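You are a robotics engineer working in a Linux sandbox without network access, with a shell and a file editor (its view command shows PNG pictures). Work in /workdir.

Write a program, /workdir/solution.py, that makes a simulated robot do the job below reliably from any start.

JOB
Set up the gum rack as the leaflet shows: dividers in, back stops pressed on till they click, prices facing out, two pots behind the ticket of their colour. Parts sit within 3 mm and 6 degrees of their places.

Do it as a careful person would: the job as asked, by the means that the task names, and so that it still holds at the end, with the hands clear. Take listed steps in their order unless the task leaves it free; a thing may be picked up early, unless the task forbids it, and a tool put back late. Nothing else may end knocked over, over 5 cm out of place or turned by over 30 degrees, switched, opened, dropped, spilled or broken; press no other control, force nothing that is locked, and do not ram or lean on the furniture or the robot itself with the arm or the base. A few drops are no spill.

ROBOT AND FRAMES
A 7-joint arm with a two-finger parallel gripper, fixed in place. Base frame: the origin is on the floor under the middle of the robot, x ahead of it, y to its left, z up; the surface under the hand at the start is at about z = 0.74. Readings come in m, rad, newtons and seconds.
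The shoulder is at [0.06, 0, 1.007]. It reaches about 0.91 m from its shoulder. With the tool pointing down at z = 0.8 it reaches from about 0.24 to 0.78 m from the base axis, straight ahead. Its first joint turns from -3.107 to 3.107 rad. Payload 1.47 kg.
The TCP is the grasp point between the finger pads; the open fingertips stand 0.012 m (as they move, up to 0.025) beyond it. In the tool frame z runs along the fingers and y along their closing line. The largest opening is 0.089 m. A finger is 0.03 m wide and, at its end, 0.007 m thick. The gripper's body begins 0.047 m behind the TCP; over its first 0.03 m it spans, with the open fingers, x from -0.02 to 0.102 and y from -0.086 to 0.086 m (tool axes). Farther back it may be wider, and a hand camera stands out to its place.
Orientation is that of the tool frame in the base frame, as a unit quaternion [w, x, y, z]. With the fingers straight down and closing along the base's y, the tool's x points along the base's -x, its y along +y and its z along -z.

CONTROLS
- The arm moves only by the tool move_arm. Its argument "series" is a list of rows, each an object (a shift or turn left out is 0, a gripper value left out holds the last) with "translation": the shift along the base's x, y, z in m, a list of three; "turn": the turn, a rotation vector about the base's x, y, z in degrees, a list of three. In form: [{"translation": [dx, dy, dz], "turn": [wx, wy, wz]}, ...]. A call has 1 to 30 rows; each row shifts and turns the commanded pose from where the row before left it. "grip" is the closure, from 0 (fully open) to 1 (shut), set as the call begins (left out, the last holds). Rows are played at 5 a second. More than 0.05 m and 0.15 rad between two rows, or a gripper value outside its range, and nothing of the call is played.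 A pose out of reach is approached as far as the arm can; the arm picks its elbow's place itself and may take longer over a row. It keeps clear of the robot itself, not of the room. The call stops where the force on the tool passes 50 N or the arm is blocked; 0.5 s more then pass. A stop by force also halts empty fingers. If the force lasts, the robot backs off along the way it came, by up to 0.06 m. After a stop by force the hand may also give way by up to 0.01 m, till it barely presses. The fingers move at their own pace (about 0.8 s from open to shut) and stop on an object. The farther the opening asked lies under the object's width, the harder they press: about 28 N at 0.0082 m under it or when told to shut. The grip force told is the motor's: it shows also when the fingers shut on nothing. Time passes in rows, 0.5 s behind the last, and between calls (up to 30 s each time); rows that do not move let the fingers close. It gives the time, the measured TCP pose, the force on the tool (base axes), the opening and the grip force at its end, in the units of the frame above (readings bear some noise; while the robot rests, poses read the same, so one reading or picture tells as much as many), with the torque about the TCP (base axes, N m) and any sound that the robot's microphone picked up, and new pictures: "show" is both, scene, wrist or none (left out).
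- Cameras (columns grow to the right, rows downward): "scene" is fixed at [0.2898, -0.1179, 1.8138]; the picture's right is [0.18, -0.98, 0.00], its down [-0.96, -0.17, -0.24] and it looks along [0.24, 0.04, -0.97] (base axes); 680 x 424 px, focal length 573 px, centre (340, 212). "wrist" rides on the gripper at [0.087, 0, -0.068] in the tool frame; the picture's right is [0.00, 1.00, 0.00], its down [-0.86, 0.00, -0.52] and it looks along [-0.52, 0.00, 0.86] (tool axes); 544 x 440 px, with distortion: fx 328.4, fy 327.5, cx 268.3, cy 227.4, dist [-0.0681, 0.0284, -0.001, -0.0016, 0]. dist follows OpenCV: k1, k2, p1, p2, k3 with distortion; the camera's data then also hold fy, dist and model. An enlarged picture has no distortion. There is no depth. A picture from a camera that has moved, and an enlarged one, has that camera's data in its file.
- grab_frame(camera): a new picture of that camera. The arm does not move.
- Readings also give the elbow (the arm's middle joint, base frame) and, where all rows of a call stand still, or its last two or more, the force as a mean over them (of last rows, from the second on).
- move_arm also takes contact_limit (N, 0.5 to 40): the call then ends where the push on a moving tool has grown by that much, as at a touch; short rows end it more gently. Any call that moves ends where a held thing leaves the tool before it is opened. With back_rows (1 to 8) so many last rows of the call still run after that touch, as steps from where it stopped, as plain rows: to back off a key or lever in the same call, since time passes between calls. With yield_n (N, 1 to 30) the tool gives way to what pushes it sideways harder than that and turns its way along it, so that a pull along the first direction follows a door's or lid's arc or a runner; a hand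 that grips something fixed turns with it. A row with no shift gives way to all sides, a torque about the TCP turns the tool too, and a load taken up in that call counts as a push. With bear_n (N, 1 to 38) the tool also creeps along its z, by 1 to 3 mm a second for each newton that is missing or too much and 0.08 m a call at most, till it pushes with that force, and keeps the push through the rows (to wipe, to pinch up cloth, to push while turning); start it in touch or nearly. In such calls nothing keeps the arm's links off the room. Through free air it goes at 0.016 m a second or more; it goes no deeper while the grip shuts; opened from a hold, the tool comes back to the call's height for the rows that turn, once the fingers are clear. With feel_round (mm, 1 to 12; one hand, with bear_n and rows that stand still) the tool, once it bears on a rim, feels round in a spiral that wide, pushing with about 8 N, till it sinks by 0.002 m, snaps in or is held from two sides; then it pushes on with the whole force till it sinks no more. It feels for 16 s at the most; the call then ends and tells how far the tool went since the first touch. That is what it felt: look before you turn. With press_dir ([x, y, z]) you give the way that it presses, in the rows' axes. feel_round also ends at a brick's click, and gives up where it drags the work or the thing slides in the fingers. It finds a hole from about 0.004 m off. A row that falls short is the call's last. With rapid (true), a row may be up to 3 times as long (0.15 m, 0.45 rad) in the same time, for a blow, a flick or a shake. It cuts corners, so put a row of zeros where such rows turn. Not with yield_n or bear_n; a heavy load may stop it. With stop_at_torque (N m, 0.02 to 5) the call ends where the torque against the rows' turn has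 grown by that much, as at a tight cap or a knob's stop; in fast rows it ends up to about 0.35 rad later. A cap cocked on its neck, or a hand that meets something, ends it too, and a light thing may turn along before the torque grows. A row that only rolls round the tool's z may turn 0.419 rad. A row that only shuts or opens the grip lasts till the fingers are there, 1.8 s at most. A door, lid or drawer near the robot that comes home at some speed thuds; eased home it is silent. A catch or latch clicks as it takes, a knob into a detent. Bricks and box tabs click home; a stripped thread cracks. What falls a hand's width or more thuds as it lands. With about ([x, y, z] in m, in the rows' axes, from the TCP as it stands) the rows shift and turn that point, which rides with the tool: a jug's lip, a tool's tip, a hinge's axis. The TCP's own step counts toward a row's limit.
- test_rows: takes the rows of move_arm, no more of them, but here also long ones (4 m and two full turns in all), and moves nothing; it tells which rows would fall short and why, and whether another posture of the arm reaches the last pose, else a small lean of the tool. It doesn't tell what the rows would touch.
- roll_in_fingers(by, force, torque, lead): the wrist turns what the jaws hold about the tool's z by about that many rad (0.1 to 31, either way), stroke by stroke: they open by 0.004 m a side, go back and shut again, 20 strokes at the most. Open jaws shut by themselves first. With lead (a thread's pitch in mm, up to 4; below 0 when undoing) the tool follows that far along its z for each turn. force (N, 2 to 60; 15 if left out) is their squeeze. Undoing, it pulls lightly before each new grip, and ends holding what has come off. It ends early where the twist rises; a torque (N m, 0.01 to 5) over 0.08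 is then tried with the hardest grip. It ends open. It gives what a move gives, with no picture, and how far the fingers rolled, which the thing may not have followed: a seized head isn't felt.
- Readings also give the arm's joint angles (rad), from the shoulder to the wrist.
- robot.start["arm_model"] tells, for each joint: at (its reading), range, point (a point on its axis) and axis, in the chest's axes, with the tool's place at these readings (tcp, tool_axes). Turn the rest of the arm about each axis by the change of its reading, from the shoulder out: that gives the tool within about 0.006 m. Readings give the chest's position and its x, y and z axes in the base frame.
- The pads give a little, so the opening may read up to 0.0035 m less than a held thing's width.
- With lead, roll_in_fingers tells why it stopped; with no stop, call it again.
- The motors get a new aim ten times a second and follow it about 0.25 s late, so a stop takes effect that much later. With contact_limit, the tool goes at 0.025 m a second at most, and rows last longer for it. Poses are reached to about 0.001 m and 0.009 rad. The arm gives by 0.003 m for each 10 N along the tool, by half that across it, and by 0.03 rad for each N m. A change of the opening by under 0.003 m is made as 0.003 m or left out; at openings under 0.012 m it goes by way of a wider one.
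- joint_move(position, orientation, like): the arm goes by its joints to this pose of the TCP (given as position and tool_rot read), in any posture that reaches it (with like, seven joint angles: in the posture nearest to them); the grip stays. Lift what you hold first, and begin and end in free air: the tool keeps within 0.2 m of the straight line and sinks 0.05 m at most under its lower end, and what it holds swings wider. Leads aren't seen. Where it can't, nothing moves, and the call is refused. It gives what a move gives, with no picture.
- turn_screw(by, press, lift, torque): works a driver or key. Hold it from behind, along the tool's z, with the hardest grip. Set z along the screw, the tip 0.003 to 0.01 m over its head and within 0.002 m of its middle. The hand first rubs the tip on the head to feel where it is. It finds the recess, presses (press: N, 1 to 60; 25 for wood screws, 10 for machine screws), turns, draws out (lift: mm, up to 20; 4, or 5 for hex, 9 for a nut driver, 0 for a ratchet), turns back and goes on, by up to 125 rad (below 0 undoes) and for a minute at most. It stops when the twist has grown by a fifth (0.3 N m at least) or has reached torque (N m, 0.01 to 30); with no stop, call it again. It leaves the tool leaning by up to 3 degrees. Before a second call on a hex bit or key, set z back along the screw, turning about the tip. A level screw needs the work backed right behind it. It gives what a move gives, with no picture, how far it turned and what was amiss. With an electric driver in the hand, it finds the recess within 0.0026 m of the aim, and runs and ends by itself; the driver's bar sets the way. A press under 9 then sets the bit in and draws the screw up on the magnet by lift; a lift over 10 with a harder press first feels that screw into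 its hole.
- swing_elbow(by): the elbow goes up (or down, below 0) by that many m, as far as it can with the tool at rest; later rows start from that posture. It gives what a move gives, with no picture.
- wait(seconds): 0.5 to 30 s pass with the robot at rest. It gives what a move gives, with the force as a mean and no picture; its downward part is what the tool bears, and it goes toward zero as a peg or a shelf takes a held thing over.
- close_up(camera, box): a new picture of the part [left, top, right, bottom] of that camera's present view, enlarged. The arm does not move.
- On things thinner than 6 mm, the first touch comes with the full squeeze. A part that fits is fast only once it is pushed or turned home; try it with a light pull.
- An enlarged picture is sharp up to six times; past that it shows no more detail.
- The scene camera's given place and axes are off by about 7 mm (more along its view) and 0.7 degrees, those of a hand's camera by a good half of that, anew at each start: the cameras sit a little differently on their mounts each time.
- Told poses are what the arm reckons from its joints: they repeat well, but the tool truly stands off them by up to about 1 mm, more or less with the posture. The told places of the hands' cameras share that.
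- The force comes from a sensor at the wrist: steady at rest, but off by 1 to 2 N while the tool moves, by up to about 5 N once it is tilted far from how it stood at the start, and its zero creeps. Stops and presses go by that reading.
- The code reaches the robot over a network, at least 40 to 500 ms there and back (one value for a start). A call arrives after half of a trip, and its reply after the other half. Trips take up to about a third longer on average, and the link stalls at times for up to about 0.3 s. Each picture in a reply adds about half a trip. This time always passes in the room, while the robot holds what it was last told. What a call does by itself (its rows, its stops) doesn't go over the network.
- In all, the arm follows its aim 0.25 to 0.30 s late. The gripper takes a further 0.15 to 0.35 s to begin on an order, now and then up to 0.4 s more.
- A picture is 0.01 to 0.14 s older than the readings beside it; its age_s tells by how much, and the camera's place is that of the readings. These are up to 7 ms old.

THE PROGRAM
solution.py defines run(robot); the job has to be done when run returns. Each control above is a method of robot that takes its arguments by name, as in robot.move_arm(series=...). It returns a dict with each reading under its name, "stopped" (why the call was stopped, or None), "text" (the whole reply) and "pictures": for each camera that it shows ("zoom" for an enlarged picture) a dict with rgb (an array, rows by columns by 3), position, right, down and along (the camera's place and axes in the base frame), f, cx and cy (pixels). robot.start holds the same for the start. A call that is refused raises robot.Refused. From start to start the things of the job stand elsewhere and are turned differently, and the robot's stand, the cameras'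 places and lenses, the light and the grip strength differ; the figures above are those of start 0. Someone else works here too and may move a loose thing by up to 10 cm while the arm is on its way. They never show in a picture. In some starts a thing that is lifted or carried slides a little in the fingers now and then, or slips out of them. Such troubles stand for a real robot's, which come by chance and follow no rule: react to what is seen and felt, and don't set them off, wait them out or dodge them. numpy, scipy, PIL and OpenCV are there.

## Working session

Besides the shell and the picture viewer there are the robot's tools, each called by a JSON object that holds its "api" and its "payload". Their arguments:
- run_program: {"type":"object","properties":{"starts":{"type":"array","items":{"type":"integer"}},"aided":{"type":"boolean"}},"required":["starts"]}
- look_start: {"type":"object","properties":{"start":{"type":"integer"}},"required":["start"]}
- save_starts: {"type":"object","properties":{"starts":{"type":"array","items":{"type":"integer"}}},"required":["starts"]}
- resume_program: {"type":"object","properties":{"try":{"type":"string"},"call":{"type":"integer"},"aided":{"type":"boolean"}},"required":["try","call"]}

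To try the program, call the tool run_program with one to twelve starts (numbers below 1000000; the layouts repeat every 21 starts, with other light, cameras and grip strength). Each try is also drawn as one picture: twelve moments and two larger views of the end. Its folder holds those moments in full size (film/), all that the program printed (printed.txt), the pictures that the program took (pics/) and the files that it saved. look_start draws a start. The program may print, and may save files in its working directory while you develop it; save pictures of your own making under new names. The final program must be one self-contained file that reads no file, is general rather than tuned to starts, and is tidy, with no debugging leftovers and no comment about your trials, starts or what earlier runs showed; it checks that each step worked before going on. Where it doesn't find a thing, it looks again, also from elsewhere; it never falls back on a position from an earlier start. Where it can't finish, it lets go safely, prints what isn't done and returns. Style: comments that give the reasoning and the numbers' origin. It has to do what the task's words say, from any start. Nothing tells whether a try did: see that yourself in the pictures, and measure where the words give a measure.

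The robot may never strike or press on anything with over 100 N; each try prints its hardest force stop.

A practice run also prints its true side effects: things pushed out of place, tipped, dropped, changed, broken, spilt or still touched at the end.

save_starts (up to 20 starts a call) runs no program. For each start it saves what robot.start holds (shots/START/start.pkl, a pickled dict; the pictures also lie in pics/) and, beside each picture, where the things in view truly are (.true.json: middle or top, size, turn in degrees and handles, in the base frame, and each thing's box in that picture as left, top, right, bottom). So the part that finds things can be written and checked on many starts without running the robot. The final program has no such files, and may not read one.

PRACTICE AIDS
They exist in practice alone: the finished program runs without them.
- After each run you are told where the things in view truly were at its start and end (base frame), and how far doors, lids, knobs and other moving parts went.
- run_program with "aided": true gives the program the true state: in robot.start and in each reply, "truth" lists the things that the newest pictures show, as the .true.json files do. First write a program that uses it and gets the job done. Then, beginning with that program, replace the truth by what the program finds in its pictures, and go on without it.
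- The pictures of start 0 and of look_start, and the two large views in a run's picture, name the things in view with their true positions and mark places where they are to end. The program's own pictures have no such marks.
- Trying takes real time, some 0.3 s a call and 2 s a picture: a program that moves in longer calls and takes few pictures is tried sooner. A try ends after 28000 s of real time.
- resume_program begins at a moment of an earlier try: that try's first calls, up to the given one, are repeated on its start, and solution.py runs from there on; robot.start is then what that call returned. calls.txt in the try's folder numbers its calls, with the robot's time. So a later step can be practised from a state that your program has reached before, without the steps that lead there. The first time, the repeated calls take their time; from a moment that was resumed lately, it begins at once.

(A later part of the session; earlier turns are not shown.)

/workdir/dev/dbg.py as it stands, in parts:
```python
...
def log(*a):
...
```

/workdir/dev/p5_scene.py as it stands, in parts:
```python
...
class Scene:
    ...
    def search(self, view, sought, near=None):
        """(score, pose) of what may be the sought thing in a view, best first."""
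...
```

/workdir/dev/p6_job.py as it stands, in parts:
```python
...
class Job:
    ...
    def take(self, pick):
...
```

View /tmp/m.jpg

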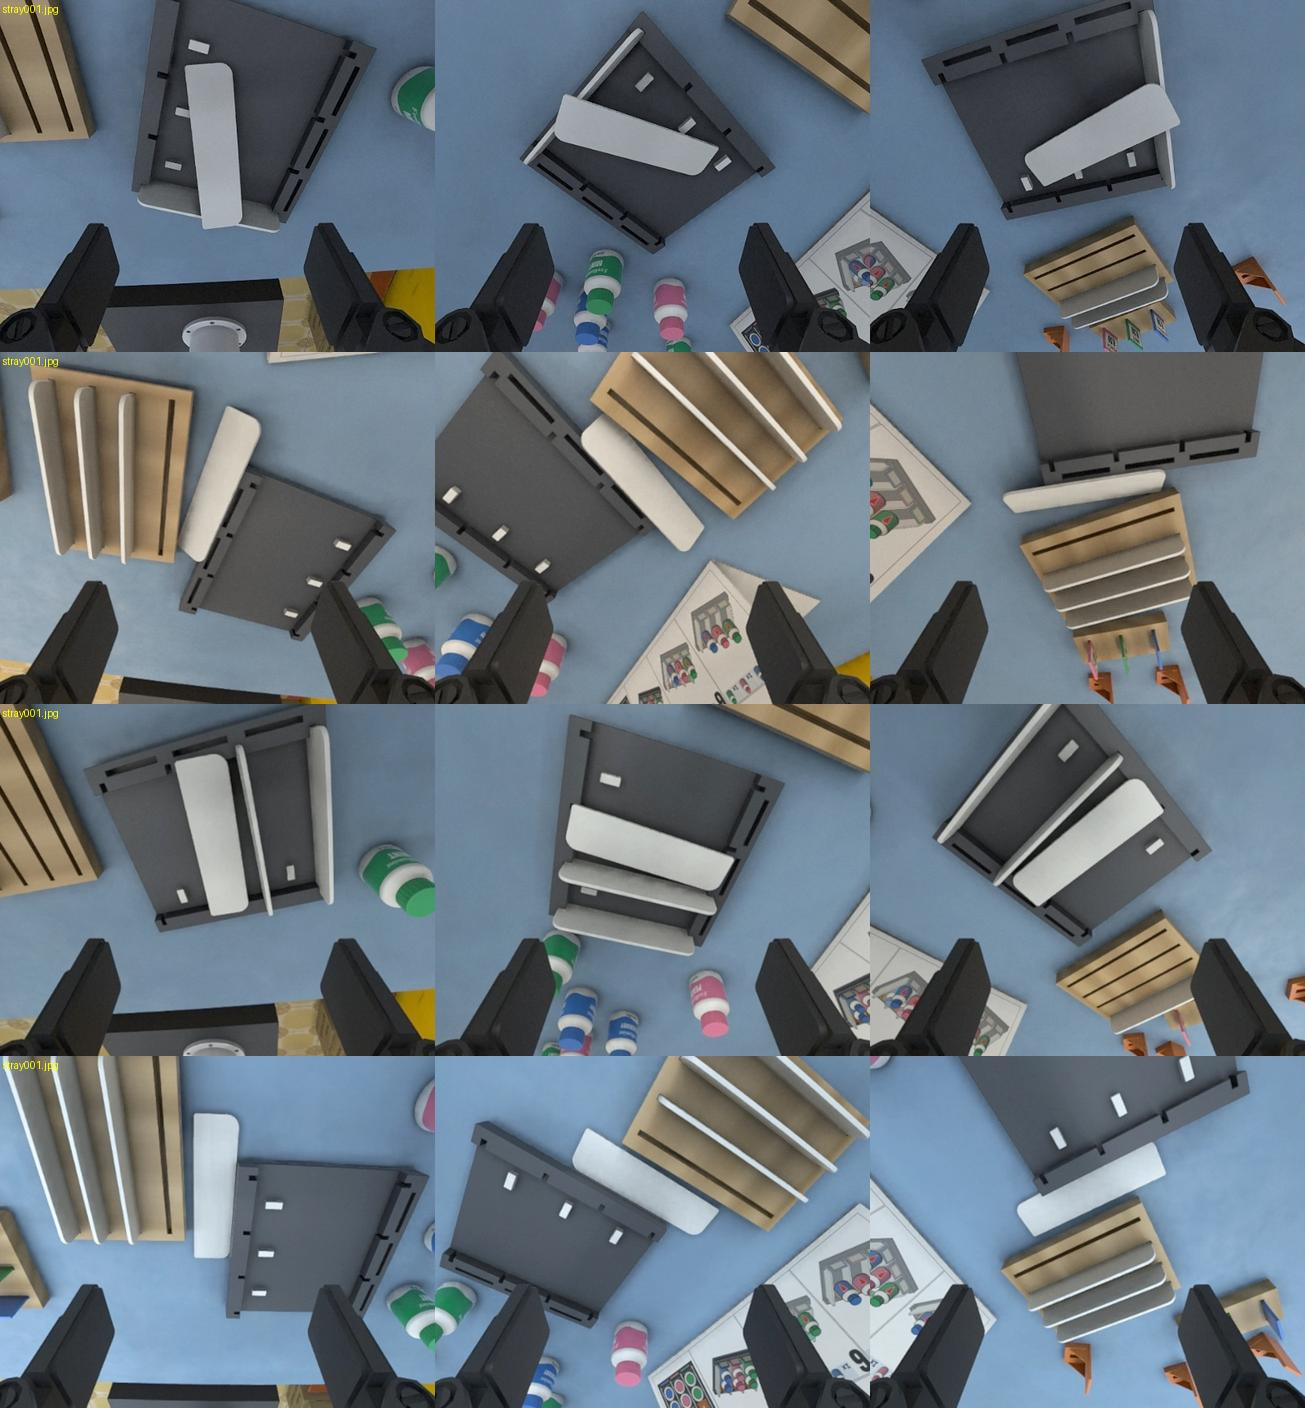

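```bash
cd /workdir && python3 - <<'E'
import glob,re
for f in sorted(glob.glob('runs/0*_start*/log.txt')):
    L=open(f).read().split('\n'); take=None; forced=False; n=0
    for i,l in enumerate(L):
        if l.startswith('take'): take=l; forced=False; n=0
        if l.startswith('FORCED'): forced=True
        if l.startswith('      t'): n+=1
        if 'TROUBLE SLIP' in l and take and not forced:
            a=re.search(r'<([-\d.]+) ([-\d.]+) ([-\d.]+)',take); b=re.search(r'<([-\d.]+) ([-\d.]+) ([-\d.]+)',l)
            if a and b:
                d=[round(float(b.group(k))-float(a.group(k))) for k in (1,2,3)]
                print(f[5:16],take.split('<')[0][5:],d,n,take.split()[-1])
E
grep -n "^DRAG\|^FOUND\|^take\|gripped\|TROUBLE\|SHOT" runs/015_start68/log.txt | head -14 | cut -c1-200;  grep -n "^DRAG\|^FOUND\|^take\|gripped\|TROUBLE\|truth-est" runs/015_start67/log.txt | sed -n 12,42p | cut -c1-170
```

```text
011_start21 back stop  [7, -49, 106] 6 2.63]
011_start23 back stop  [-47, -41, 105] 7 -0.89]
011_start23 back stop  [-64, 37, 28] 7 -1.06]
011_start23 back stop  [-8, -4, 105] 6 -0.79]
011_start25 divider  [-57, -230, 24] 7 0.17]
011_start26 back stop  [0, -48, 105] 7 2.37]
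011_start29 back stop  [-10, -10, 112] 7 -0.83]
012_start22 blueberry ticket  [-11, -256, 95] 9 1.91
013_start42 blueberry pot  [-1, 2, 105] 9 0.02
013_start43 mint pot  [0, 0, 20] 8 0.04
013_start43 peach pot  [-3, 4, 106] 9 0.01
013_start46 back stop  [-257, -598, 81] 64 5.01
013_start46 back stop  [-11, -47, 105] 8 0.04
013_start46 back stop  [-82, 4, 105] 9 0.00
013_start46 back stop  [105, 146, 105] 24 0.00
013_start48 peach pot  [0, 1, 106] 9 0.02
014_start43 mint pot  [1, 0, 22] 8 15.00
014_start46 peach ticket  [18, -140, 95] 9 0.72
014_start52 blueberry ticket  [-167, -277, 93] 9 1.11
015_start63 mint ticket  [147, 73, 145] 12 0.94
015_start64 divider  [-136, 322, 240] 97 34.35
015_start64 divider  [0, 0, 18] 7 15.00
015_start64 divider  [126, -491, 349] 59 14.91
015_start64 divider  [-153, 479, 237] 80 14.31
015_start65 back stop  [-74, -42, 106] 8 0.03
015_start65 peach ticket  [-89, -110, 113] 10 23.85
015_start67 divider  [185, -148, 347] 155 15.00
272:take divider <642.7 64.0 749.6|-0.3 -0.0 0.9> grip <0.0 0.0 45.7|180.0 0.0 0.0> 4.00 0.00 lean 0.29
284:  gripped 4.10
290:TROUBLE SLIP divider <567.2 2.8 844.8|-0.2 -0.0 1.1> thud
335:FOUND divider <597.8 36.8 741.9|-0.2 -127.2 127.2>
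366:DRAG divider <597.7 14.8 767.0|180.0 2.5 0.0> [-80.00 0.00 0.00]
372:  SHOT drag 1 [('lane divider', [0.519, 0.015, 0.742], 73.0, 90)]
414:FOUND divider <518.6 36.8 741.9|-0.5 -127.0 127.0>
459:DRAG divider <518.5 14.8 767.0|180.0 2.9 0.0> [-78.25 16.63 0.00]
465:  SHOT drag 2 [('lane divider', [0.441, 0.031, 0.742], 3.0, 90)]
509:FOUND divider <441.7 53.7 741.9|-1.1 -126.8 126.8>
533:take divider <441.7 53.7 741.9|-1.1 -126.8 126.8> grip <50.0 -21.2 21.9|-0.0 -127.3 -127.3> 43.70 0.00 lean 0.00
544:  gripped 44.00
582:  SHOT rest 3 [('lane divider', [0.355, 0.204, 0.743], -87.0, 90)]
621:take divider <373.4 215.3 741.6|-53.5 -89.8 90.0> grip <42.0 -24.1 21.9|15.7 -119.3 -119.3> 43.70 0.00 lean 15.26
445:    truth-est [-0.07 0.13 -0.45] -86.00 -175.50 0
450:  gripped 4.00
456:TROUBLE SLIP divider <513.0 -64.1 844.6|0.0 -0.2 -175.6> 
499:FOUND divider <523.9 -35.5 767.0|-4.3 125.3 -125.3>
500:    truth-est [0.39 -0.04 0.52] -61.00 -176.10 90
537:take divider <523.9 -35.5 767.0|-4.3 125.3 -125.3> grip <62.1 -22.3 21.9|5.4 124.7 124.7> 43.70 0.00 lean 5.00
543:    truth-est [0.59 0.21 1.16] -61.00 -176.10 90
547:TROUBLE the hand met something on its way down
586:FOUND divider <523.4 -35.0 767.4|-4.3 125.3 -125.3>
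587:    truth-est [0.01 0.40 1.01] -62.00 -176.10 90
635:take divider <523.4 -35.0 767.4|-4.3 125.3 -125.3> grip <62.1 -22.3 21.9|5.4 124.7 124.7> 43.70 0.00 lean 5.00
641:    truth-est [0.56 0.15 1.20] -62.00 -176.10 90
647:  gripped 21.20
652:TROUBLE the fingers did not close on the divider
697:FOUND divider <537.3 -33.2 764.7|-6.0 -126.0 127.7>
698:    truth-est [0.09 1.02 0.80] 7.00 177.00 90
735:take divider <537.3 -33.2 764.7|-6.0 -126.0 127.7> grip <50.0 -21.2 21.9|-0.0 -127.3 -127.3> 43.70 0.00 lean 2.53
741:    truth-est [0.65 0.58 1.02] 7.00 176.90 90
746:  gripped 43.90
763:    truth-est [-0.33 0.06 0.42] -76.00 117.50 89
767:    truth-est [0.29 -0.60 0.08] -78.00 116.90 89
814:take divider <410.1 154.2 745.8|77.8 -50.5 -46.9> grip <46.3 25.1 21.9|-25.1 -113.4 113.4> 43.70 0.00 lean 22.03
820:    truth-est [4.54 -3.90 0.98] -153.00 -62.80 90
826:  gripped 0.00
831:TROUBLE the fingers did not close on the divider
871:take divider <412.6 159.6 745.0|78.7 -49.0 -44.8> grip <46.3 25.1 21.9|-25.1 -113.4 113.4> 43.70 0.00 lean 21.80
877:    truth-est [4.48 -3.28 0.08] -151.00 -60.20 90
883:  gripped 0.00
888:TROUBLE the fingers did not close on the divider
932:take divider <411.5 159.5 743.8|79.2 -49.7 -43.4> grip <46.3 25.1 21.9|-25.1 -113.4 113.4> 43.70 0.00 lean 20.85
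938:    truth-est [3.87 -1.78 0.54] -151.00 -60.80 90
```

```bash
cd /workdir/dev && mkdir -p old/v014 && cp p*.py dbg.py old/v014/ && cat ed.py && sed -n 1,150p p1_shapes.py
```

```text
def sub(f,a,b):
    s=open(f).read(); assert s.count(a)==1,(f,a,s.count(a)); open(f,'w').write(s.replace(a,b))
def between(f,a,b,new):
    s=open(f).read(); i=s.index(a); j=s.index(b,i) if b else len(s); open(f,'w').write(s[:i]+new+s[j:])
"""Sets up the gum rack: dividers, back stops, price tickets, then two rows of pots.

The slots leave only 0.6 mm a side, less than the hand camera's mounting error and the
arm's step. So the program calibrates the camera on the deck and the fingers, and before
each part goes in it measures the part in the fingers and the deck in the same picture.
Parts are found by their colours and then measured by laying their outlines on the edges.

Lengths are metres, except in the shapes, which are millimetres measured in close-ups.
"""
import contextlib
import copy
import functools
import itertools
from dataclasses import dataclass, replace

import cv2
import numpy as np
from numpy.linalg import inv, norm
from scipy.spatial import ConvexHull
from scipy.spatial.transform import Rotation

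MM = 1e-3
DEG = np.pi / 180


class Trouble(Exception):
    """A step cannot be finished."""


# ---------------------------------------------------------------- poses (4 x 4 matrices)

def pose(place=(0, 0, 0), axes=np.eye(3)):
    result = np.eye(4)
    result[:3, :3], result[:3, 3] = axes, place
    return result


def twist(six):
    """The pose given by a shift and a rotation vector."""
    return pose(six[:3], cv2.Rodrigues(np.array(six[3:], float))[0])


def untwist(frame):
    return np.r_[frame[:3, 3], Rotation.from_matrix(frame[:3, :3]).as_rotvec()]


def flat(x, y, z=0.0, yaw=0.0):
    return twist([x, y, z, 0, 0, yaw])


def tipped(x=0, y=0, z=0):
    """A turn given as a rotation vector in degrees."""
    return twist(np.array([0, 0, 0, x, y, z]) * DEG)


def raised(frame, height):
    return flat(0, 0, height) @ frame


def apply(frame, points):
    return np.asarray(points) @ frame[:3, :3].T + frame[:3, 3]


def unit(vectors):
    return vectors / np.maximum(norm(vectors, axis=-1, keepdims=True), 1e-12)


def wrap(angle):
    return (angle + np.pi) % (2 * np.pi) - np.pi


def yaw_of(frame):
    return np.arctan2(frame[1, 0], frame[0, 0])


def tilt_of(frame):
    """The angle between a frame's z and the upright."""
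    return np.arccos(np.clip(frame[2, 2], -1, 1))


def apart(one, other):
    """Level distance between two poses."""
    return norm(one[:2, 3] - other[:2, 3])


def hand(place, heading, lean=0.0):
    """Tool pose, fingers down, camera towards `heading`; `lean` swings the tips that way."""
    return flat(*place, heading) @ twist([0, 0, 0, np.pi, 0, 0]) @ twist([0, 0, 0, 0, lean, 0])


# ---------------------------------------------------------------- shapes

OTHER, TABLE, DARK, WHITE, WOOD, ORANGE, MINT, PEACH, BLUEBERRY, UNSEEN = range(10)
FLAVOURS = {MINT: "mint", PEACH: "peach", BLUEBERRY: "blueberry"}


class Piece:
    """Points along edges, each with the edge's way and the normals of its two faces."""

    def __init__(self, edges, colour=OTHER, corners=None, planes=None, radius=0.0):
        self.colour, self.corners, self.planes, self.radius = colour, corners, planes, radius
        rows = []
        for start, end, left, right in edges:
            count = int(np.clip(norm(end - start) / (1.5 * MM), 3, 50))
            rows += [(start + (end - start) * (i + 0.5) / count, unit(end - start), left, right)
                     for i in range(count)]
        self.points, self.ways, self.left, self.right = np.array(rows).transpose(1, 0, 2)

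    def moved(self, frame):
        new, axes = copy.copy(self), frame[:3, :3].T
        new.points = apply(frame, self.points)
        new.ways, new.left, new.right = self.ways @ axes, self.left @ axes, self.right @ axes
        if self.corners is not None:
            new.corners, new.planes = apply(frame, self.corners), self.planes @ inv(frame)
        return new

    def hides(self, points, eye, margin):
        """Which of the lines from the points to the eye pass through this piece."""
        if self.planes is None:
            return np.zeros(len(points), bool)
        normals = self.planes[:, :3].T
        rate = (eye - points) @ normals
        cut = (self.radius + margin - points @ normals - self.planes[:, 3]) / (rate + 1e-12)
        enter = np.where(rate < 0, cut, 0).max(axis=1, initial=0)
        return enter < np.where(rate >= 0, cut, 1).min(axis=1, initial=1)


def solid(corners, colour, radius=0.0):
    """The convex body round the corners, grown by `radius` (which rounds its edges)."""
    corners = np.array(corners, float) * MM
    hull = ConvexHull(corners)
    normals, edges = hull.equations[:, :3], []
    for face, neighbours in enumerate(hull.neighbors):
        for k, other in enumerate(neighbours):
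            if other > face and normals[face] @ normals[other] < 0.99999:
                edges.append((*corners[np.delete(hull.simplices[face], k)],
                              normals[face], normals[other]))
    return Piece(edges, colour, corners, np.unique(hull.equations.round(7), axis=0), radius * MM)


def block(xs, ys, zs, colour, radius=0.0):
    spans = [(min(span) + radius, max(span) - radius) for span in (xs, ys, zs)]
    return solid(list(itertools.product(*spans)), colour, radius)


def turned(profile, colour):
    """A round body from (radius, height) pairs."""
    angles = np.arange(0, 360, 10) * DEG
    return solid([(r * np.cos(a), r * np.sin(a), z) for r, z in profile for a in angles], colour)
```

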